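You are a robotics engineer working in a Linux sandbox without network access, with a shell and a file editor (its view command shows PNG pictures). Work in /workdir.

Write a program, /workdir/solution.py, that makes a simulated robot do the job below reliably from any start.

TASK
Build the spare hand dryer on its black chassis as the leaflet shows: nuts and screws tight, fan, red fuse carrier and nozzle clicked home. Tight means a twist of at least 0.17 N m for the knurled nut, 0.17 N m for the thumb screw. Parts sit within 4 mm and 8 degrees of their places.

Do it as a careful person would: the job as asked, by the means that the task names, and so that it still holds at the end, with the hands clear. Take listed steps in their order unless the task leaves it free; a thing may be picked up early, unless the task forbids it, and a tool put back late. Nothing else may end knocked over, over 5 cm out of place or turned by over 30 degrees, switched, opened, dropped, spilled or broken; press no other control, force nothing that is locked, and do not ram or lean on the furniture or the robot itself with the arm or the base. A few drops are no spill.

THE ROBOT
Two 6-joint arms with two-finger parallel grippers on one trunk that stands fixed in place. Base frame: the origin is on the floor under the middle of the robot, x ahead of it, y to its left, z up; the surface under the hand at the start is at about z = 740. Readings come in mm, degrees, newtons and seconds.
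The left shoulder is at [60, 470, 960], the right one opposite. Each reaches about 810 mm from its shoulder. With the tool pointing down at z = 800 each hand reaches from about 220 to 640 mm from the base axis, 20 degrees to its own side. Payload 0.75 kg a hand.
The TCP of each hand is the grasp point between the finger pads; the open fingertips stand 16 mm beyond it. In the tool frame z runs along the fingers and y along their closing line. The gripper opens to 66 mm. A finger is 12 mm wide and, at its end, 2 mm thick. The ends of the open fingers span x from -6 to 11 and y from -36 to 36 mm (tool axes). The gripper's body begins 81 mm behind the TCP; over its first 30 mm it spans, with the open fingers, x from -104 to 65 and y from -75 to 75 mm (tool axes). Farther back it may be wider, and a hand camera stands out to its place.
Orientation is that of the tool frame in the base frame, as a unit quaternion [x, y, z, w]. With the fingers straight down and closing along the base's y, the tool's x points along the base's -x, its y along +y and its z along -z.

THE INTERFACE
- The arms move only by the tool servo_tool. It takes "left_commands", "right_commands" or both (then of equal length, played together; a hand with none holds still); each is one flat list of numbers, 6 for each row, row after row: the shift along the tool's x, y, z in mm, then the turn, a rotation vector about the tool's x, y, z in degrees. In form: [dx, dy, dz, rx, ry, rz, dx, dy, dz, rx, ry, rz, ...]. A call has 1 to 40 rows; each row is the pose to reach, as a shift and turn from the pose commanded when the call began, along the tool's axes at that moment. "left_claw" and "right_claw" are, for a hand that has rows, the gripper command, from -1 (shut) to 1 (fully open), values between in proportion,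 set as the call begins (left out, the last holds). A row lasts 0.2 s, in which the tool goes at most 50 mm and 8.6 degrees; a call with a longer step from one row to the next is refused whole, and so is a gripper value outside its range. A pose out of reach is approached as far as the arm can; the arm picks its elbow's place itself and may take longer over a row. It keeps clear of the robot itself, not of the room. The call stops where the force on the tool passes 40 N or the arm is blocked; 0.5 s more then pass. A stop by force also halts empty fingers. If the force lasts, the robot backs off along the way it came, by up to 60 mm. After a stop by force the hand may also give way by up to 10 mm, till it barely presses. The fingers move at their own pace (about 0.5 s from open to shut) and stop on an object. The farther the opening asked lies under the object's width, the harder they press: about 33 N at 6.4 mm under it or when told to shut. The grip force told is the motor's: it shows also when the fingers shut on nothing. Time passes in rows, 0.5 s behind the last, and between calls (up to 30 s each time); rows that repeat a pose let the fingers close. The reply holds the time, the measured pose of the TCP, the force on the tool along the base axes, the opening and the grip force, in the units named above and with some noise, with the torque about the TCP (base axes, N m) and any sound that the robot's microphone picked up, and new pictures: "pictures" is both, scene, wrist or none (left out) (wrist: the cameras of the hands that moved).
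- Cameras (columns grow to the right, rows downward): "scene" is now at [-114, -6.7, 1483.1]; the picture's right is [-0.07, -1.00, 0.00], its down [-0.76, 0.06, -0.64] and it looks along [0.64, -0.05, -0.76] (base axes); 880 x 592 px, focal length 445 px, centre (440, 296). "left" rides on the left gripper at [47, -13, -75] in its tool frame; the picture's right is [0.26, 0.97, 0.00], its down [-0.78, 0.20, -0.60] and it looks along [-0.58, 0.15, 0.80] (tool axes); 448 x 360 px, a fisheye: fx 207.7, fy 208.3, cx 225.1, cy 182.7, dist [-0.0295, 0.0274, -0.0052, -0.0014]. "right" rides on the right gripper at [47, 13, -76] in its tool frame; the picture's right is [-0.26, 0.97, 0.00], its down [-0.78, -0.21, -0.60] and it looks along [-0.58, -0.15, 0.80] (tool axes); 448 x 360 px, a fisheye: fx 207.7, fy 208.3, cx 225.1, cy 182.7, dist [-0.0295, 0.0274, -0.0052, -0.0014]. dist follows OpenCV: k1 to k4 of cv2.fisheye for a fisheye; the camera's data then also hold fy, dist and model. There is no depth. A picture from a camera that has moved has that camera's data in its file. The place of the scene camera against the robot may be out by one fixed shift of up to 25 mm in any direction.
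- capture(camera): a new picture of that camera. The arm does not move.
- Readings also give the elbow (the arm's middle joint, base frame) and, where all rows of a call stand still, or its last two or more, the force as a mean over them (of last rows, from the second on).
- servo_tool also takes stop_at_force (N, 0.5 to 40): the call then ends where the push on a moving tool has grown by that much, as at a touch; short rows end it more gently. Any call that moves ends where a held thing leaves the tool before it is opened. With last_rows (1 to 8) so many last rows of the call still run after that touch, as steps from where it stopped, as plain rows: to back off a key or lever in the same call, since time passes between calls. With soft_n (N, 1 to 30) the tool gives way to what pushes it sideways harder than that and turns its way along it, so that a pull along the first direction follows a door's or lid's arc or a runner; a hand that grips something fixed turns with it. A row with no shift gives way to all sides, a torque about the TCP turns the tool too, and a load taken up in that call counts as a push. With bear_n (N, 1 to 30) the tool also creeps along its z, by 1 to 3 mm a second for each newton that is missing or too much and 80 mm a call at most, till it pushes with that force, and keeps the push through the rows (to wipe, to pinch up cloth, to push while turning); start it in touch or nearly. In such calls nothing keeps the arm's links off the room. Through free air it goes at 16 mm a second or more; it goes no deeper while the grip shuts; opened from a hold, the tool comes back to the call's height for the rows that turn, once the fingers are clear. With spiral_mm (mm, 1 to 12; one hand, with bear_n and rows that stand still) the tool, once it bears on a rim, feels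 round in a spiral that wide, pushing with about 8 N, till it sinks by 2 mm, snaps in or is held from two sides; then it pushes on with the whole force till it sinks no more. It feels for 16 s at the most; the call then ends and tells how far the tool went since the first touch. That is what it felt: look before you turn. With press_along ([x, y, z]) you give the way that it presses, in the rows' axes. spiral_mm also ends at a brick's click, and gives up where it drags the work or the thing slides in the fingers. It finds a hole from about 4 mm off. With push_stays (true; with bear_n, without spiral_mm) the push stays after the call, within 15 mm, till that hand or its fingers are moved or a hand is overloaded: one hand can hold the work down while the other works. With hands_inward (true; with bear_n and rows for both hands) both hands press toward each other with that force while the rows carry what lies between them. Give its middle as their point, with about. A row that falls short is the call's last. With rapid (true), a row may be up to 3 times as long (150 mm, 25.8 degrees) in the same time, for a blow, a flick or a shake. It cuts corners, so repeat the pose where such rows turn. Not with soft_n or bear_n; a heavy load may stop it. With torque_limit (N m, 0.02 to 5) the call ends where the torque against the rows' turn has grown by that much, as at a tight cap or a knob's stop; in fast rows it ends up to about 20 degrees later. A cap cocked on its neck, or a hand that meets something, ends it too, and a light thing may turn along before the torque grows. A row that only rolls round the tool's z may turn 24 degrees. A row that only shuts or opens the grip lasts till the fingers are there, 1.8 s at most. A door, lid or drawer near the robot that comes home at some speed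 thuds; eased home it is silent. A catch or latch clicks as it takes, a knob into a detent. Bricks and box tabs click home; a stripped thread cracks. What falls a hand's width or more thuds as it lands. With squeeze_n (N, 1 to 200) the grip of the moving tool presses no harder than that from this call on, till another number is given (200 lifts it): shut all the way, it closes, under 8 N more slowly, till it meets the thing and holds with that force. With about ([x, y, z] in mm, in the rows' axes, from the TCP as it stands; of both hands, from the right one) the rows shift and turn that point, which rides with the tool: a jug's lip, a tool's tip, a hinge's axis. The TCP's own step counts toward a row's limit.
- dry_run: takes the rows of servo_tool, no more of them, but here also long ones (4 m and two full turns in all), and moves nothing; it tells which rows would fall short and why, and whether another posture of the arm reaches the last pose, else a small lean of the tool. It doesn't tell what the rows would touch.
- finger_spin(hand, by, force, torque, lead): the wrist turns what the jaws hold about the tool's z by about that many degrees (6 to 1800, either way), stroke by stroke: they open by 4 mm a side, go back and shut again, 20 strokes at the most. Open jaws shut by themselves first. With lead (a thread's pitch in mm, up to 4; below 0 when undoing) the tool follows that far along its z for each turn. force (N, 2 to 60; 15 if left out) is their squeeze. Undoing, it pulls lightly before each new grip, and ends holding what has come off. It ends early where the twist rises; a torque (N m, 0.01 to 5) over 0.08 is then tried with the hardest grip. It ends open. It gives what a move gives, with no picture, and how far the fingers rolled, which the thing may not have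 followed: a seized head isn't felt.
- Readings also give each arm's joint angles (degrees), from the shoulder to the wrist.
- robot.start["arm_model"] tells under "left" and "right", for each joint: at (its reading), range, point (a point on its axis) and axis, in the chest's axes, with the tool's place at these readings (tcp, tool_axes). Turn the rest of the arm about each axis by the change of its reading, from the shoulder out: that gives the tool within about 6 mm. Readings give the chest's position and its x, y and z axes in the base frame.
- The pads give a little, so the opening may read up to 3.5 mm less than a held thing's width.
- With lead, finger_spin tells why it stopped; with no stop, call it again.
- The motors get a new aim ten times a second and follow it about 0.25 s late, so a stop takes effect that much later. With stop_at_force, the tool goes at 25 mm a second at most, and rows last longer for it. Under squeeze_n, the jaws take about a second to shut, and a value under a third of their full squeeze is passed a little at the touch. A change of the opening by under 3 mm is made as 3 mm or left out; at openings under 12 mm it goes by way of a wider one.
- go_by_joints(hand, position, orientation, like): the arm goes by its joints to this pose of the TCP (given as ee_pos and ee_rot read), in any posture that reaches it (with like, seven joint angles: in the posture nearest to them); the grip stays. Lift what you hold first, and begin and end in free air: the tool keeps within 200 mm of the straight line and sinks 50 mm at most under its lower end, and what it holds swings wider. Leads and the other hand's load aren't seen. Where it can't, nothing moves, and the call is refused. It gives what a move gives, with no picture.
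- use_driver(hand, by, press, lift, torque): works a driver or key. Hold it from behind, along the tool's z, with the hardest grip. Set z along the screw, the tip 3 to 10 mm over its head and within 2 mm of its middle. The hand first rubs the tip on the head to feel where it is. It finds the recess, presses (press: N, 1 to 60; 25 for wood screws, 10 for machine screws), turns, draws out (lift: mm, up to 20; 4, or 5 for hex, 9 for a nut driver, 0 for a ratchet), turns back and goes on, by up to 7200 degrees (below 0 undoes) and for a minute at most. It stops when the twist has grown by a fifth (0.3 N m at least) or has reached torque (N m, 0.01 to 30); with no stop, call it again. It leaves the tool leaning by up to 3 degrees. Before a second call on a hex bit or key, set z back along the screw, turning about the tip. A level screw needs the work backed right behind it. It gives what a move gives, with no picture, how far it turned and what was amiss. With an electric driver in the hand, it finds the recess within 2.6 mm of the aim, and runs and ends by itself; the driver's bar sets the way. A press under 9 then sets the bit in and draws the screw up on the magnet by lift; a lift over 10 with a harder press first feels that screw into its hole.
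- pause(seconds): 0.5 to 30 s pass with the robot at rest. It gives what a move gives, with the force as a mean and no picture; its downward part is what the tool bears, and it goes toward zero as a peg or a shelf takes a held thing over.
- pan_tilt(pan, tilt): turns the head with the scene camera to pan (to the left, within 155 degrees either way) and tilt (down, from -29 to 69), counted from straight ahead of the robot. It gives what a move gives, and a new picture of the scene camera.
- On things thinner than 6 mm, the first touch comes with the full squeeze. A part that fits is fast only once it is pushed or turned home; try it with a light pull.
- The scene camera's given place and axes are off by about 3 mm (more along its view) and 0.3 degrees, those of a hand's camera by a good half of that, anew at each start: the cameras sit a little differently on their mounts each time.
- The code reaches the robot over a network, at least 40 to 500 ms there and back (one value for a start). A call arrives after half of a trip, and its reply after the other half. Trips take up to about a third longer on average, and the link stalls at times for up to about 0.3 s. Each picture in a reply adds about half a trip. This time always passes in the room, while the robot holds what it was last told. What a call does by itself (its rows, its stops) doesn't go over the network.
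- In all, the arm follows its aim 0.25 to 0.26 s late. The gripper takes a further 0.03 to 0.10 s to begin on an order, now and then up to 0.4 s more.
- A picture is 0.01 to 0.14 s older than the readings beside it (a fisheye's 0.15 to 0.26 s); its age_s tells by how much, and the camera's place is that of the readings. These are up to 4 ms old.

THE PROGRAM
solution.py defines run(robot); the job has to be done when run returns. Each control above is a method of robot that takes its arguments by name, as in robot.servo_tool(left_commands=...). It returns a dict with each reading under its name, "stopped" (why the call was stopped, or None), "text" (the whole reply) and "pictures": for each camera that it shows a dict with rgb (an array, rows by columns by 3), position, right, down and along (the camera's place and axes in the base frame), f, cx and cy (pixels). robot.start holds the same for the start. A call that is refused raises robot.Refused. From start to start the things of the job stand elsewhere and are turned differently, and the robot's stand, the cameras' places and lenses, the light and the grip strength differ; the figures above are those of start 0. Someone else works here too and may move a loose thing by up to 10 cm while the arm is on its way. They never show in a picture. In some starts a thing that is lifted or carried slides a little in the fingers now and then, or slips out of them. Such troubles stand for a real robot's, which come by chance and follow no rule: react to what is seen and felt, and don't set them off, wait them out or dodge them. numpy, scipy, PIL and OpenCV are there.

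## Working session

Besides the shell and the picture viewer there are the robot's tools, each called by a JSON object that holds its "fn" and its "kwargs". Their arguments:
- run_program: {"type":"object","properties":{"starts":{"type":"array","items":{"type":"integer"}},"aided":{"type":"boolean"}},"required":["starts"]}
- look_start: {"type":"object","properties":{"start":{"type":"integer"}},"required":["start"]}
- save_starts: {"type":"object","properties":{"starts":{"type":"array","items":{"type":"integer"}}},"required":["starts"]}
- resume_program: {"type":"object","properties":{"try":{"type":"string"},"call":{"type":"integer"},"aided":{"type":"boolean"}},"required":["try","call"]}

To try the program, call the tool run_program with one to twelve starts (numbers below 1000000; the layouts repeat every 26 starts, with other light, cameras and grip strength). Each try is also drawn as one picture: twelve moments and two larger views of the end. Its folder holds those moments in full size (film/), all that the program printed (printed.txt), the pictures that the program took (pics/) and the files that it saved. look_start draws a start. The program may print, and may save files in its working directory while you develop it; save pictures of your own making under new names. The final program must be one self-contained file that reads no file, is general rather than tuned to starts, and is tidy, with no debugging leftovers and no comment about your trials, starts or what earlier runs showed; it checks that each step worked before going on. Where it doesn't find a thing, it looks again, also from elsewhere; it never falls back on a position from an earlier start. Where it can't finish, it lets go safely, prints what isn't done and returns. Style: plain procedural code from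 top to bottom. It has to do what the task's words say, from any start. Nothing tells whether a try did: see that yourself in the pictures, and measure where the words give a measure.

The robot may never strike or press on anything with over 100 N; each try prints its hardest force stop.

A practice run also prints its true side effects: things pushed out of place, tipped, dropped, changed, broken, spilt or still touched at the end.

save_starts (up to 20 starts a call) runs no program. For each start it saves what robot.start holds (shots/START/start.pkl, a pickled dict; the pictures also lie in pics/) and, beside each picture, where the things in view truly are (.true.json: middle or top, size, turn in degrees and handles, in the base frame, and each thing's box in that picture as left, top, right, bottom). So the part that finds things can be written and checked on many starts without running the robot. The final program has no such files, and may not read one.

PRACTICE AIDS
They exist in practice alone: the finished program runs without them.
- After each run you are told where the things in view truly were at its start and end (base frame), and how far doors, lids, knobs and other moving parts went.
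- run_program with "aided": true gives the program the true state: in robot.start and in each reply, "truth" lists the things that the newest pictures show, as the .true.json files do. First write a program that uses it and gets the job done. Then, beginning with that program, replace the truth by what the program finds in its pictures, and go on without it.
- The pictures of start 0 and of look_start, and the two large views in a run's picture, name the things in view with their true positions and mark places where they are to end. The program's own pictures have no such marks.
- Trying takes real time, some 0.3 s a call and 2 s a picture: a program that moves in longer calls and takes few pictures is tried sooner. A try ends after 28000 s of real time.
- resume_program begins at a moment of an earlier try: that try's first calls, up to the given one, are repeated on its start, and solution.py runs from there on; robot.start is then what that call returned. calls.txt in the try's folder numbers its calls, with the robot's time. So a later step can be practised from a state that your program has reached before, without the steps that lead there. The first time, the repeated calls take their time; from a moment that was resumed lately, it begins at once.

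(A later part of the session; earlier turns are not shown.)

```bash
cd /workdir; cat src/55_kinds.py src/60_room.py src/80_planning.py
```

```text
# ---------------------------------------------------------------- the kinds of parts

ROUND, HALVES = turn('z', np.arange(0, 360, 15)), turn('z', [0, 180])
UPRIGHT, FLAT, ON_END, UPSIDE_DOWN = EYE, turn('x', 90), turn('y', 90), turn('x', 180)
ACROSS = {'y': EYE, 'x': turn('z', 90), 'z': turn('x', 90), 'any': ROUND[:12]}


def distinct(poses, alike):
    """The poses without those that look like an earlier one."""
    kept = [poses[0]]
    for pose in poses:
        if abs((np.array(kept)[:, None] @ alike - pose)[..., :3, :3]).max((2, 3)).min() > 0.08:
            kept.append(pose)
    return np.array(kept)


def make_kind(name, form, alike, rests, clue, holds, count=1):
    """alike: the moves that leave the part looking the same. rests: the ways it can lie.
    clue: a colour that gives it away, at what height, and the radius of that patch.
    holds, the best first: where the pads take it, across which of its axes, and its width there."""
    low, high = form['corners'].min(0), form['corners'].max(0)
    radius = norm(form['corners'] - (low + high) / 2, axis=1).max()
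    lies = products(turn('z', np.arange(0, 360, 15 if radius < 60 else 7.5)), rests)
    swaps = products(shift(*(low + high) / 2), turn('y', [0, 90, 180, 270]), HALVES, shift(*-(low + high) / 2))
    swaps = [swap for swap in swaps if norm(apply(swap, form['corners']).min(0) - low) < 4
             and abs(np.array(rests)[:, 2, 2] - swap[2, 2]).min() < 0.1]
    grips, widths, flaws = [], [], []
    for rank, (point, axis, width) in enumerate(holds):
        tools = products(shift(*point), ACROSS[axis], turn('y', np.arange(0, 360, 5)), HALVES, shift(*-PAD))
        hand = hand_points(width + 5)
        clear = np.array([max(depth_in(hull, apply(tool, hand)).max() for hull in form['hulls']) < -1.5 for tool in tools])
        grips += list(tools[clear])
        widths += [width] * clear.sum()
        flaws += [4 * rank] * clear.sum()
    return dict(name=name, form=form, alike=alike, round=len(alike) >= len(ROUND), middle=(low + high) / 2,
                radius=radius, lies=distinct(lies, alike), swaps=distinct(swaps, alike)[1:], clue=clue,
                points=np.vstack([surface_points(corners, 3 + radius / 8) for corners in form['solids']]),
                grips=np.array(grips), widths=np.array(widths), flaws=np.array(flaws, float), count=count)


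def either_way_up(height):
    return products(ROUND, [EYE, shift(z=height) @ UPSIDE_DOWN])


BOX_RESTS = [UPRIGHT, FLAT, ON_END, UPSIDE_DOWN]
KINDS = {kind['name']: kind for kind in [
    make_kind('chassis', CHASSIS, EYE[None], [UPRIGHT], ('black', DECK, 60), []),
    make_kind('cover', COVER, EYE[None], [UPRIGHT], ('white', 92, 60), [((-36, 0, 98.5), 'x', 45)]),
    make_kind('fuse carrier', FUSE, HALVES, BOX_RESTS, ('red', 10, 8),
              [((0, 0, 21), 'y', 14), ((0, 0, 19), 'x', 28), ((0, 0, 14), 'z', 28)]),
    make_kind('capacitor', CAPACITOR, ROUND, [UPRIGHT, ON_END, UPSIDE_DOWN], ('purple', 15, 8),
              [((0, 0, 40), 'y', 24), ((0, 0, 26), 'y', 24)]),
    make_kind('air filter', FILTER, HALVES, BOX_RESTS, ('blue', 30, 12),
              [((0, 0, 42), 'y', 16), ((0, 0, 28), 'x', 58), ((0, 0, 28), 'z', 56), ((0, 0, 44), 'x', 58)]),
    make_kind('sensor board', SENSOR, HALVES, [UPRIGHT, turn('x', 94)], ('green', 20, 12),
              [((0, 0, 43), 'y', 9), ((0, 0, 22), 'x', 56), ((0, 0, 44), 'x', 56)]),
    make_kind('fan wheel', FAN, ROUND, [UPRIGHT, ON_END, UPSIDE_DOWN], ('orange', 12, 20), [((0, 0, 6), 'y', 56), ((0, 0, 10), 'y', 56)]),
    make_kind('screw holder', HOLDER, HALVES, [UPRIGHT], ('wood', 14, 13), []),
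    make_kind('heater cassette', HEATER, HALVES, BOX_RESTS, ('tan', 30, 14),
              [((0, 0, 42), 'y', 20), ((0, 0, 28), 'z', 56)]),
    make_kind('motor', MOTOR, EYE[None], [UPRIGHT], ('brass', 33, 4), [((0, 0, 18), 'any', 44)]),
    make_kind('knurled nut', NUT, either_way_up(14), [UPRIGHT, ON_END], ('brass', 8, 9), [((0, 0, 7.5), 'y', 23)], count=2),
    make_kind('nozzle', NOZZLE, HALVES, [UPRIGHT], ('busy', 25, 20), [((0, 0, 13), 'any', 54)]),
    make_kind('thumb screw', SCREW, ROUND, [UPRIGHT, ON_END, UPSIDE_DOWN], ('dark', 13, 9), [((0, 0, 16.5), 'y', 24)], count=2),
    make_kind('motor mount', MOUNT, either_way_up(12), [UPRIGHT, ON_END], ('dark', 5, 8), [((0, 0, 6.5), 'y', 20)], count=2)]}

# ---------------------------------------------------------------- keeping clear of things

MAP_CORNER = np.array([-450, -800])
MAP_SIZE = np.array([850, 1600])
TABLE = -9.0


def named(name):
    return [part for part in PARTS if part['kind']['name'] == name]


def things(skip=None):
    """The shape and the pose of all that stands on the board."""
    return [(part['kind']['form'], part['pose']) for part in PARTS if part is not skip and part['pose'] is not None]


def blockers(skip=None):
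    return [hull for form, pose in things(skip) for hull in placed_hulls(form, pose)]


def relief(margin, skip=None):
    """The height of everything over the table, a mm a cell; all but the board is widened by a margin."""
    heights = np.full(MAP_SIZE[::-1], TABLE, np.float32)
    bodies = [apply(pose, corners) for form, pose in things(skip) + [(BOARD, EYE), (BACKDROP, EYE)]
              for corners in form['solids']]
    for corners in sorted(bodies, key=lambda corners: corners[:, 2].max()):
        top = float(corners[:, 2].max())
        outline = cv2.convexHull((corners[:, :2] - MAP_CORNER).round().astype(np.int32))
        cv2.fillConvexPoly(heights, outline, top)
        cv2.polylines(heights, [outline], True, top, max(1, int(2 * margin) * (top > 1)))
    return heights


def hazards(margin, skip=None, floor=TABLE):
    """The relief, filled up to a floor, or to the height of the tallest part that lies nobody knows where."""
    lost = [2 * min(part['kind']['radius'], 62) for part in PARTS if part['pose'] is None and part is not skip]
    return np.maximum(relief(margin, skip), np.float32(max(lost + [floor])))


def height_at(heights, points):
    cells = np.clip(points[..., :2] + (0.5 - MAP_CORNER).astype(np.float32), 0, MAP_SIZE - 1).astype(np.int32)
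    return heights[cells[..., 1], cells[..., 0]]


def headroom(heights, poses, points):
    """For each pose, by how much the nearest of the points stays above the relief."""
    rooms = []
    for batch in np.array_split(poses.astype(np.float32), len(poses) // 300 + 1):
        placed = apply(batch, points.astype(np.float32))
        rooms.append((placed[..., 2] - height_at(heights, placed)).min(1, initial=1e3))
    return np.concatenate(rooms)


def load_points(arm):
    """Points over the hand and over what it holds."""
    points = hand_points(reading(arm, 'opening'))
    if arm['held'] is None:
        return points
    return np.vstack([points, apply(arm['hold'], arm['held']['kind']['points'])])


def raised(arm, q, height):
    """The joints with the tool so much higher; where it cannot stay as it is, with the wrist higher and drawn in."""
    higher = backward(arm, shift(z=height) @ forward(arm, q))
    if leeway(higher) > min(leeway(q), 0) - 1 and abs(higher - q)[3:].max() < 60:
        return higher
    bends = np.radians([q[1], q[1] + q[2]])
    out, up = np.cos(bends) @ (UPPER_ARM, FOREARM), height - np.sin(bends) @ (UPPER_ARM, FOREARM)
    return np.r_[q[0], shoulder_and_elbow(min(out, np.sqrt(594 ** 2 - up ** 2)), up), q[3:]]


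def column(arm, q, heights, points):
    """The joint path straight up from q till the points are clear of the relief."""
    pose = tool_pose(arm, q)
    rise = max(0, 18 - headroom(heights, pose[None], points)[0])
    path = solve(arm, shift(z=np.linspace(0, rise, int(rise / 8) + 2)) @ pose)
    ends = (abs(np.diff(path, axis=0)).max(1) > 25) | (leeway(path[1:]) < min(leeway(q) - 0.5, -3))
    path = path[:np.r_[ends, True].argmax() + 1]
    missing = rise + pose[2, 3] - tool_pose(arm, path[-1])[2, 3]
    return path if missing < 5 else np.vstack([path, raised(arm, path[-1], missing)])


def travel(arm, goal, **options):
    """Goes to the goal joints: straight up out of what is near, over the lowest arch that clears
    everything, the more the farther from its ends, and straight down."""
    heights, points = hazards(12, arm['held'], 25), load_points(arm)
    up, down = column(arm, joints(arm), heights, points), column(arm, goal, heights, points)[::-1]
    best = np.inf, None
    for rise, drop in sorted(grid(*[[0, 30, 70, 120, 190, 270]] * 2), key=sum):
        corners = [up[-1], raised(arm, up[-1], rise), raised(arm, down[0], drop), down[0]]
        path = np.vstack([np.linspace(a, b, int(abs(a - b).max() / 1.5) + 2) for a, b in zip(corners, corners[1:])])
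        poses = tool_pose(arm, path)
        rooms = np.minimum(headroom(heights, poses, points), body_room(path))
        covered = np.r_[0, np.cumsum(norm(np.diff(poses[:, :3, 3], axis=0), axis=1))]
        wanted = np.minimum(np.minimum(rooms[0] + covered / 6, rooms[-1] + (covered[-1] - covered) / 6), 36) - 4
        lack = np.square(np.maximum(wanted - rooms, 0)).sum()
        if lack < best[0] - 20:
            best = lack, path
        if lack < 20:
            break
    glide(arm, [(up, 15), (best[1], 40 if arm['held'] is None else 30)], **options)
    if abs(down[0] - down[-1]).max() > 0.2:
        glide(arm, [(down, 12)])


def parking_joints(arm):
    return np.array([8 * arm['side'], -97, 100, 0, 87, 0])


def park(arm):
    """Takes the arm aside. There it is given a known command, if a stop has left that in doubt."""
    if abs(joints(arm) - parking_joints(arm)).max() > 5:
        travel(arm, parking_joints(arm))
    if not arm['exact']:
        pose = forward(arm, parking_joints(arm))
        call('go_by_joints', hand=arm['name'], position=pose[:3, 3].tolist(),
             orientation=Rotation.from_matrix(pose[:3, :3]).as_quat().tolist())
        arm.update(command=parking_joints(arm), sag=SAG, exact=True)


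def use(arm):
    """Parks the other arm, to give this one (or the scene camera) the whole table."""
    for other in ARMS.values():
        if other is not arm:
            park(other)


# ---------------------------------------------------------------- choosing how to take a part

NEVER = 1e4
TRANSFER = 100
OPEN_BY = 14
TOUCH = -0.5


def opening_for(width):
    return min(width + OPEN_BY, WIDEST)


def tool_costs(arm, tools, opening, maps, slant=3, rise=30):
    """What it costs the arm to be at each tool pose, in tilt and in lack of room. The maps are
    reliefs with a narrow and with a wide margin; slant is how far the closing line may be from level,
    and rise how far the tool must be able to go straight up."""
    tilt = angle_between(tools[:, :3, 2], (0, 0, -1))
    costs = np.full(len(tools), NEVER)
    good = np.nonzero((tilt < 68) & (abs(tools[:, 2, 1]) < np.sin(np.radians(slant))))[0]
    good = good[headroom(maps[0], tools[good], hand_points(opening)[::15]) > TOUCH]
    room = np.minimum(leeway(solve(arm, tools[good])), leeway(solve(arm, shift(z=rise) @ tools[good])) + 2)
    good, room = good[room > 1], room[room > 1]
    tight, wide = [headroom(heights, tools[good], hand_points(opening)) for heights in maps]
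    costs[good] = (0.3 * tilt[good] + 0.8 * np.maximum(tilt[good] - 45, 0) + 3 * np.maximum(12 - room, 0)
                   + 60 * abs(tools[good, 2, 1]) + 8 * np.maximum(2.5 - tight, 0) + 25 * (wide < 0) + NEVER * (tight < TOUCH))
    return costs


def grasps(arm, kind, pose, maps, slant=3, seated=False):
    """For each grip on a part at this pose: the cost of the arm's best way to hold it so, and the
    look-alike of the pose that goes with it. In its seat a screw needs room to be turned a little."""
    alikes = pose @ kind['alike']
    tools = alikes[:, None] @ kind['grips']
    costs, rise = np.empty(tools.shape[:2]), 100 if seated and kind['form'] is COVER else 30
    for width in set(kind['widths']):
        chosen = tools[:, kind['widths'] == width]
        found = tool_costs(arm, chosen.reshape(-1, 4, 4), opening_for(width), maps, slant, rise)
        costs[:, kind['widths'] == width] = found.reshape(chosen.shape[:2])
    if seated:
        tilt = angle_between(tools[..., :3, 2], (0, 0, -1))
        costs += 0.3 * tilt + 5 * np.maximum(tilt - 32, 0)
    if seated and kind['form'] is SCREW:
        costs = np.maximum(costs, np.roll(costs, 1, axis=0))
    return costs.min(0), alikes[costs.argmin(0)]


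def free_spots(part, shunned, count=7):
    """Places on the board, well apart, with room to set the part down: those far from the shunned
    points, or if there are none, those that both arms reach."""
    room = cv2.distanceTransform((abs(relief(0, part)) < 1).astype(np.uint8), cv2.DIST_L2, 5)
    spots = grid(np.arange(-190, 121, 10), np.arange(-370, 371, 10), [0])
    spare = height_at(room, spots) - np.clip(36, 0.65 * part['kind']['radius'], part['kind']['radius'])
    if shunned:
        worth = np.min([norm(spots - point, axis=1) for point in shunned], 0).clip(0, 260) - 0.3 * norm(spots - part['pose'][:3, 3], axis=1)
    else:
        worth = -np.max([norm((spots + STATE['origin'][:3, 3] - arm['shoulder'])[:, :2], axis=1) for arm in ARMS.values()], 0)
    worth, chosen = np.where(spare > 3, worth + 2 * np.minimum(spare, 30), -NEVER), []
    while len(chosen) < count and worth.max() > -NEVER:
        chosen.append(spots[worth.argmax()])
        worth[norm(spots - chosen[-1], axis=1) < 20 + 12 * len(chosen)] = -NEVER
    return np.reshape(chosen, (-1, 3))


def stages(part, shunned=()):
    """The poses in which the part can be set down, and a cost for how easily it tips or rolls there."""
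    kind = part['kind']
    lies = kind['lies'] @ shift(*-kind['middle'])
    corners = apply(lies, kind['form']['corners'])
    lowest = corners[..., 2].min(1)
    feet = np.where(corners[..., 2:] < lowest[:, None, None] + 1, corners[..., :2] @ ROUND[:, :2, 0].T, -1)
    risks = np.minimum(-8 * lowest / np.maximum(feet.max(1).min(1), 0.1), 60)
    spots = free_spots(part, shunned)
    poses = products(shift(*spots.T), shift(z=-lowest) @ lies)
    clear, roomy = [abs(height_at(relief(margin, part), apply(poses, kind['points']))).max(1) < 1 for margin in (6, 16)]
    risks = np.tile(risks, len(spots)) + 20 * ~roomy
    for point in shunned:
        risks += np.maximum(200 - norm(apply(poses, kind['points']) - point, axis=2).min(1), 0)
    return poses[clear], risks[clear]


def ways(part, poses, **options):
    """For each pose and for each arm's every grip: the cost of holding the part so, and the look-alike of the pose."""
    maps = relief(3, part), relief(9, part)
    found = [grasps(arm, part['kind'], pose, maps, **options) for pose in poses for arm in ARMS.values()]
    costs, alikes = [np.array([entry[k] for entry in found]) for k in (0, 1)]
    size = len(poses), 2 * len(part['flaws'])
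    return costs.reshape(size) + np.tile(part['flaws'], 2), alikes.reshape(*size, 4, 4)


def plan(part, seat=None, shunned=()):
    """The first transfer of the cheapest way to the seat, which may lead over stages where the part is set
    down and taken anew; without a seat, away from the shunned points. Returns the whole cost, the arm, the grip,
    the look-alike of the part's pose to take it at, the pose to bring it to, and whether that is the seat."""
    starts, start_poses = ways(part, part['pose'][None], slant=36)
    ends, end_poses = ways(part, [] if seat is None else [seat], seated=True)
    onward = ends
    if seat is None or (starts + ends).min() > 0.8 * TRANSFER and max(starts.min(), ends.min()) < NEVER:
        poses, risks = stages(part, shunned)
        stops, stop_poses = ways(part, poses)
        end_poses = np.vstack([end_poses, stop_poses])
        for _ in range(3):
            remaining = risks + (0 if seat is None else TRANSFER + (stops + onward.min(0)).min(1))
            onward = np.vstack([ends, stops + remaining[:, None]])
    if not len(onward):
        return (NEVER,) + (None,) * 5
    end, way = np.unravel_index((starts + onward).argmin(), onward.shape)
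    side, grip = divmod(way, len(part['flaws']))
    return starts[0, way] + onward[end, way], list(ARMS.values())[side], grip, start_poses[0, way], end_poses[end, way], end < len(ends)
```

```bash
cd /workdir; cat src/70_looking.py src/75_finding.py
```

```text
# ---------------------------------------------------------------- taking pictures, and tuning the arms by them

# Standard deviations: of the tuning before any picture, and of what it leaves open in each picture.
TUNING_SPREAD = np.r_[[2.5] * 6, 25, 25, 10, 0.2, 0.2, 0.5, [0.4] * 3, [0.2] * 3]
JITTER = np.array([0.5, 0.5, 0.5, 0.12, 0.12, 0.12])


def hand_camera(arm, q, tuning):
    return tool_pose(arm, q, tuning) @ arm['mount'] @ twist(tuning[12:])


def camera_slopes(arm, q, tuning):
    """The hand camera's nudge for a unit of each tuning value."""
    pose = hand_camera(arm, q, tuning)
    return np.array([gap(pose, hand_camera(arm, q, tuning + step)) for step in 0.01 * np.eye(18)]).T * 100


def lever(point):
    """Turns a nudge about the point into the same motion about the world's origin."""
    return np.block([[np.eye(3), np.radians(np.cross(np.eye(3), point))], [np.zeros((3, 3)), np.eye(3)]])


def retune(arm):
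    """Finds the tuning that best explains where the chassis was seen from."""
    for _ in range(3):
        normal, pull = np.diag(TUNING_SPREAD ** -2.0), -arm['tuning'] / TUNING_SPREAD ** 2
        for q, seen, weight in arm['sightings']:
            slopes, miss = camera_slopes(arm, q, arm['tuning']), gap(hand_camera(arm, q, arm['tuning']), seen)
            normal, pull = normal + slopes.T @ weight @ slopes, pull + slopes.T @ weight @ miss
        arm['tuning'] = arm['tuning'] + np.linalg.solve(normal, pull)
    arm['doubt'] = inv(normal)


def snap(arm):
    """A view from a hand's camera, placed by the arm's joints."""
    picture = stay(arm, 2, pictures='wrist')['pictures'][arm['name']]
    q = joints(arm)
    view = make_view(picture, hand_camera(arm, q, arm['tuning']))
    view.update(hand=arm['name'], q=q, tool=tool_pose(arm, q))
    if arm['held'] is not None:
        arm['held']['pose'] = view['tool'] @ arm['hold']
    blank_out(view, dict(solids=fingers(reading(arm, 'opening'))), view['tool'])
    balance(view, blockers())
    return view


def spread_seen(view, pose, looseness=2.0):
    """The covariance of the nudge by which a thing at this pose may seem off in a hand's view."""
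    arm = ARMS[view['hand']]
    slopes, carry = camera_slopes(arm, view['q'], arm['tuning']), lever(view['pose'][:3, 3] - pose[:3, 3])
    return carry @ (slopes @ arm['doubt'] @ slopes.T + np.diag((looseness * JITTER) ** 2)) @ carry.T


def learn_from(arm, view):
    """Mends the arm's tuning by where the view shows the chassis, if it shows enough of it."""
    spread, guess = spread_seen(view, EYE, 1), EYE
    reach = min(3 * np.sqrt(spread.diagonal()[:2].max()), 60)
    if reach > 8:
        turns = products(shift(z=np.array([-15, 0, 15])), turn('z', [-6, -3, 0, 3, 6]))
        guess = slide(CHASSIS, turns, [view], reach, max(2, reach / 15))[0]
    radii = (8, 6, 5, 4, 3, 3, 2, 2) if reach > 8 else (5, 4, 3, 2, 2)
    seen, information, matched, length = fit(CHASSIS, guess, [view], spread, radii, EYE)
    if matched > max(150, 0.35 * length):
        camera = inv(seen) @ view['pose']
        carry = lever(camera[:3, 3])
        covariance = inv(carry.T @ information @ carry + 1e-6 * np.eye(6)) + np.diag(JITTER ** 2)
        arm['sightings'].append((view['q'], camera, inv(covariance)))
        retune(arm)


def viewpoints(arm, target, distances, lift=12, room=25):
    """Joints from which the camera sees the target, lift degrees above the picture's middle,
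    and the directions from the target to the camera."""
    around = np.arange(0, 360, 24)
    eyes = products(shift(*target), turn('z', around), turn('y', [8, 22, 36, 50]), turn('z', around),
                    shift(z=np.array(distances)), turn('x', 180))
    poses = eyes @ inv(arm['mount'] @ turn('x', lift))
    q = solve(arm, poses)
    good = np.nonzero((leeway(q) > 3) & (poses[:, 2, 2] < -0.4))[0]
    good = good[headroom(hazards(room), poses[good], hand_points(WIDEST)[::2]) > room]
    return q[good], eyes[good, :3, 3]


def look(target, distance, others=(), steep=0.6, lift=12, skip=None):
    """A view of the target by the hand that has one most easily, from above and from another
    side than the other views."""
    best, hulls = None, blockers(skip)
    for arm in ARMS.values():
        q, eyes = viewpoints(arm, target, distance * np.array([1, 1.25, 1.6]), lift, 18)
        costs = (steep * angle_between(eyes - target, (0, 0, 1)) + 60 * norm(eyes - target, axis=1) / distance
                 + 0.06 * abs(q - joints(arm)).sum(1))
        for side in [(0, 0, 3), (9, 9, 3), (-9, -9, 3), (9, -9, 3), (-9, 9, 3)]:
            costs += 20 * hidden(eyes, target + side, hulls)
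        for view in others:
            costs += 1.5 * np.maximum(45 - angle_between(eyes - target, view['pose'][:3, 3] - target), 0)
        if len(q) and (best is None or costs.min() < best[0]):
            best = costs.min(), arm, q[costs.argmin()]
    if best is None:
        raise Trouble('no hand can see the place')
    _, arm, q = best
    use(arm)
    travel(arm, q)
    return snap(arm)


def find_mount(arm):
    """Mends the camera's place on the hand by the look of the open fingertips."""
    picture = stay(arm, pictures='wrist')['pictures'][arm['name']]
    view, opening = make_view(picture, arm['mount']), reading(arm, 'opening')
    view['clear'][:] = 0
    for tip in project(view, np.array([(5, opening / 2, 12), (5, -opening / 2, 12)])):
        cv2.circle(view['clear'], tuple(tip.astype(int)), 42, 1, -1)
    form = shape(*[solid(corners, 'black', 2) for corners in fingers(opening, [FINGER_TIP])])
    guess = slide(form, [EYE], [view], 6, 1)[0]
    pose, _, matched, length = fit(form, guess, [view], [2, 2, 2, 0.05, 0.05, 0.05], (5, 4, 3, 2, 2, 2), EYE)
    if matched > 0.5 * length:
        arm['mount'] = inv(pose) @ arm['mount']
    return matched > 0.5 * length


def calibrate(arm):
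    """Looks at the chassis from postures as unlike as can be, till the arm's errors are known."""
    use(arm)
    retune(arm)
    for _ in range(4):
        if find_mount(arm):
            break
        travel(arm, joints(arm) + (-6 * arm['side'], 0, 0, 0, 0, 25))
    options, eyes = viewpoints(arm, (-10, 0, DECK), [250, 310], lift=28, room=20)
    if len(options) < 12:
        raise Trouble('the chassis is out of the %s hand\'s sight' % arm['name'])
    novelty = 100 - angle_between(eyes, (0, 0, 1)) - 0.2 * abs(options[:, 3:] - joints(arm)[3:]).sum(1)
    for count in range(12):
        q = options[novelty.argmax()]
        distance = norm((options - q) * (2, 1.5, 1, 0.7, 1, 0.35), axis=1)
        novelty = np.minimum(novelty, distance) if count else distance
        travel(arm, q)
        learn_from(arm, snap(arm))
        if len(arm['sightings']) >= 7:
            return
    raise Trouble('the %s hand\'s camera does not make out the chassis' % arm['name'])


def scene_view():
    use(None)
    picture = call('capture', camera='scene')['pictures']['scene']
    view = make_view(picture, inv(STATE['origin']) @ camera_pose(picture))
    balance(view, blockers())
    return view


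def find_chassis():
    """Sets the world's origin where the scene camera sees the chassis."""
    for pan, tilt in [(-4, 48), (12, 52), (-20, 44)]:
        call('pan_tilt', pan=pan, tilt=tilt)
        view = scene_view()
        view['white'] = np.percentile(view['rgb'], 90, axis=(0, 1))
        guesses = [shift(x, y) for x, y in grid([-120, 0, 120], [-240, -120, 0, 120, 240])]
        for guess in slide(CHASSIS, guesses, [view], 60, 4)[:3]:
            pose, _, matched, length = fit(CHASSIS, guess, [view], [20, 20, 5, 0.3, 0.3, 1])
            if matched > 0.4 * length:
                STATE['origin'] = STATE['origin'] @ shift(*pose[:3, 3])
                return
    raise Trouble('the chassis is not to be seen')


def wake(robot):
    STATE.update(robot=robot, reading=robot.start, origin=shift(520, 0, 749))
    PARTS[:] = [dict(kind=kind, pose=None, home=False, flaws=kind['flaws'].copy())
                for kind in KINDS.values() for _ in range(kind['count'])]
    named('chassis')[0].update(pose=EYE, home=True)
    for name in ('left', 'right'):
        ARMS[name] = make_arm(name, robot.start)
    for arm in ARMS.values():
        glide(arm, [(parking_joints(arm)[None], 40)])


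# ---------------------------------------------------------------- finding the parts

SEARCH_X, SEARCH_Y = np.arange(-236, 181, 3), np.arange(-400, 456, 3)
SURE = 0.45
RIVALS = {'motor mount': 'thumb screw', 'thumb screw': 'motor mount'}


def middle_of(kind, pose):
    return apply(pose, kind['middle'])[0]


def misfit(kind, pose, goal):
    """How far, and by how many degrees, a part is from a goal, or from any pose that looks the same."""
    between = (inv(goal @ kind['alike']) @ pose)[:, :3, :3]
    if kind['round']:
        angle = np.arccos(min(between[:, 2, 2].max(), 1))
    else:
        angle = np.arccos(np.clip((np.trace(between, axis1=1, axis2=2).max() - 1) / 2, -1, 1))
    return norm(middle_of(kind, pose) - middle_of(kind, goal)), np.degrees(angle)


def without_known(views):
    """The views with the known things blanked out, but for the holder, in which screws may stand."""
    views = [dict(view, clear=view['clear'].copy(), hues={}) for view in views]
    for view in views:
        for form, pose in things():
            if form is not HOLDER:
                blank_out(view, form, pose, 2)
    return views


def focus(views, spot, radius, skip=None):
    """The views that show a spot, each with the things that may hide some of what lies there."""
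    cloud = spot + grid(*[np.linspace(-radius, radius, 5)] * 3)
    cloud[:, 2] = np.maximum(cloud[:, 2], 1)
    hulls, shown = blockers(skip), []
    for view in views:
        eye = view['pose'][:3, 3]
        view = dict(view, blockers=[hull for hull in hulls if hidden(cloud, eye, [hull]).any()])
        share = (sample(view['clear'], project(view, cloud)) * ~hidden(cloud, eye, view['blockers'])).mean()
        if share > 0.15:
            shown.append((share * view['focal'][0] / norm(eye - spot), view))
    return [view for _, view in sorted(shown, key=lambda entry: -entry[0])]


def clues(kind, views):
    """The spots where most views show the kind's telling colour and no known thing lies, the likeliest first."""
    colour, height, radius = kind['clue']
    points = grid(SEARCH_X, SEARCH_Y, [height]).reshape(len(SEARCH_X), len(SEARCH_Y), 3)
    total, weights = np.zeros(points.shape[:2]), np.full(points.shape[:2], 0.3)
    for view in views:
        pixels, eye = project(view, points), view['pose'][:3, 3]
        weight = (view['focal'][0] / norm(points - eye, axis=2)) ** 2
        total += weight * sample(likeness(view, colour), pixels)
        weights += weight * sample(view['clear'], pixels)
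    likely = cv2.GaussianBlur((total - 0.3) / weights, (0, 0), radius / 5)
    ground = height_at(relief(1), points)
    free = (ground < 1) | (abs(ground - 14) < 1.2) & (kind['form'] is SCREW)
    peaks = np.nonzero(free & (likely >= cv2.dilate(likely * free - ~free, np.ones((7, 7)))))
    return points[peaks][np.argsort(-likely[peaks])]


def resting_poses(kind, spot, heights):
    """The ways a part may lie at a spot: flat, or leaning where the ground falls away. Also how much the ground varies."""
    ring = grid(*[np.linspace(-1, 1, 9)] * 2, [0]) * (min(kind['radius'], 32) + 3)
    ground = np.minimum(height_at(heights, spot + ring), DECK + 2)
    lies = kind['lies']
    if np.ptp(ground) > 3 and kind['radius'] < 60:
        downhill = np.degrees(np.arctan2(*(-(ground - ground.mean()) @ ring)[1::-1]))
        lies = products(turn('z', downhill), turn('y', [0, 17, 34]), turn('z', -downhill), lies)
    poses = shift(*spot[:2]) @ lies @ shift(*-kind['middle'])
    lowest = apply(poses, kind['form']['corners'])[..., 2].min(1)
    rises = -headroom(np.minimum(heights, DECK + 2), poses, kind['points'])
    level = abs(lies[:, 2, :3]).max(1) > 0.99
    sunk = [(shift(z=floor - lowest) @ poses)[level & (rises + lowest > floor + 3)] for floor in (TABLE, 0) if floor >= ground.min()]
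    poses = np.vstack([shift(z=rises) @ poses] + sunk)
    return poses, np.ptp(ground)


def tidy(kind, pose):
    """A round part's pose spun so that its y axis is level."""
    if kind['round']:
        return pose @ turn('z', np.degrees(np.arctan2(pose[2, 1], pose[2, 0])))
    return pose


def examine(kind, spot, views, reach, skip=None):
    """The pose in which a part of this kind best suits the views around a spot, how well it does,
    and by how much better than when turned some other way."""
    views, form = focus(views, spot, reach + kind['radius'], skip)[:5], kind['form']
    if not views:
        return -1, 0, None
    heights = relief(0, skip)
    hulls = [hull for other, pose in things(skip) if other is not HOLDER for hull in placed_hulls(other, pose)]
    poses, uneven = resting_poses(kind, spot, heights)
    spread = [5, 5, 4, 10, 10, 10] if uneven > 3 else [5, 5, 1, 1, 1, 10]

    def tried(seed):
        pose, _, matched, length = fit(form, seed, views, spread, (7, 5, 4, 3, 2, 2))
        afloat = np.clip(headroom(heights, pose[None], kind['points'])[0] / 3 - 1, 0, 1)
        buried = np.mean(np.max([depth_in(hull, apply(pose, kind['points'])) for hull in hulls], 0) > 3)
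        return suits(form, pose, views)[0][0] + matched - (0.4 + afloat) * length - 4 * buried * (length + 60), length, pose

    found = [tried(seed) for seed in slide(form, poses, views, reach, reach / 6)[:5 if kind['radius'] > 20 else 10]]
    best = max(found, key=lambda entry: entry[0])[2]
    found += [tried(best @ swap) for swap in kind['swaps']]
    score, length, pose = max(found, key=lambda entry: entry[0])
    others = [entry[0] for entry in found if misfit(kind, entry[2], pose)[1] > 20]
    return score / (length + 60), (score - max(others, default=0)) / min(length + 60, 600), tidy(kind, pose)


def work():
    """The part by which the work is seen: the chassis, till the cover hides it."""
    return [part for part in named('chassis') + named('cover') if part['home']][-1]


def overview():
    """Views of the whole table: the scene camera's, and the hands' from above."""
    views = [scene_view()]
    base, base_pose = work()['kind']['form'], work()['pose']
    seen, _, matched, length = fit(base, base_pose, views, [4, 4, 4, 0.2, 0.2, 0.2])
    if matched > 0.4 * length:
        views[0]['pose'] = base_pose @ inv(seen) @ views[0]['pose']
    for x, y in [(60, -170), (60, -330), (-140, -330), (-140, -170), (-160, -30),
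                 (-150, 110), (-140, 240), (-130, 380), (50, 380), (60, 260), (60, 140)]:
        views.append(look(np.array([x, y, 10.0]), 230, steep=1.5, lift=15))
    return views


def guesses(kind, views, searched=()):
    """Poses where the views may show a part of this kind, the likeliest first."""
    views, found = without_known(views), []
    spots = [spot for spot in clues(kind, views) if all(norm(spot[:2] - other[:2]) > 12 for other in searched)]
    for spot in spots[:8]:
        if all(norm(spot[:2] - middle_of(kind, pose)[:2]) > 12 for _, pose in found):
            quality, _, pose = examine(kind, spot, views, 6 + kind['radius'] / 3)
            if quality > 0.1:
                found.append((quality, pose))
            if quality > SURE + 0.2:
                break
    return [pose for _, pose in sorted(found, key=lambda entry: -entry[0])]


def inspect(part, spot):
    """Looks closely at a spot from several sides, till it is clear how the part lies there, or that it does not."""
    kind, views = part['kind'], []
    while len(views) < 5:
        views.append(look(spot, 110 + 1.3 * kind['radius'], views, 0.15, 12 + kind['radius'] / 8, part))
        if len(views) > 1:
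            quality, margin, pose = examine(kind, spot, views, 9 + kind['radius'] / 6, part)
            print('  inspect', kind['name'], spot.round(), len(views), round(quality, 2), round(margin, 2))
            if quality > SURE and margin > 0.12 or quality < 0.15 and len(views) > 2:
                break
    if quality < SURE - 0.1:
        return False
    if kind['name'] in RIVALS and examine(KINDS[RIVALS[kind['name']]], spot, views, 9, part)[0] > quality:
        return False
    part['pose'] = pose
    return True


def find(part, views):
    """Finds a part wherever the views hint at it; failing that, in new views."""
    part['pose'], searched = None, []
    for _ in range(3):
        for pose in guesses(part['kind'], views or overview(), searched)[:4]:
            part['pose'] = pose
            searched.append(middle_of(part['kind'], pose))
            if inspect(part, searched[-1]):
                return
            part['pose'] = None
        views = None
    raise Trouble('the %s is not to be found' % part['kind']['name'])


def take_stock():
    """Places every part roughly, so that the hands can go low, and then makes sure of each."""
    views, loose = overview(), [part for part in PARTS if not part['home']]
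    STATE['scene'] = views[0]['tone']
    for part in loose:
        part['pose'] = next(iter(guesses(part['kind'], views)), None)
    for part in sorted(loose, key=lambda part: 0 if part['pose'] is None else -part['pose'][1, 3]):
        if part['pose'] is None or not inspect(part, middle_of(part['kind'], part['pose'])):
            part['pose'] = None
    for part in loose:
        if part['pose'] is None:
            find(part, views)


def watch(doubtful=None):
    """Finds anew the part in doubt, and every loose one whose place has changed in the scene camera's picture."""
    view, spots = scene_view(), []
    change = norm(cv2.GaussianBlur(view['tone'] - STATE['scene'], (0, 0), 1), axis=2) / view['white'].mean()
    STATE['scene'] = view['tone']
    for part in PARTS:
        if part['pose'] is None:
            spots.append((part, None))
        elif not part['home']:
            pixels = project(view, apply(part['pose'], part['kind']['points']))
            if part is doubtful or (sample(change, pixels) > 0.15).mean() > 0.2:
                print('  watch', part['kind']['name'], round((sample(change, pixels) > 0.15).mean(), 2))
                spots.append((part, middle_of(part['kind'], part['pose'])))
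                part['pose'] = None
    for part, spot in spots:
        if spot is not None:
            inspect(part, spot)
    for part, _ in spots:
        if part['pose'] is None:
            find(part, [view])
```

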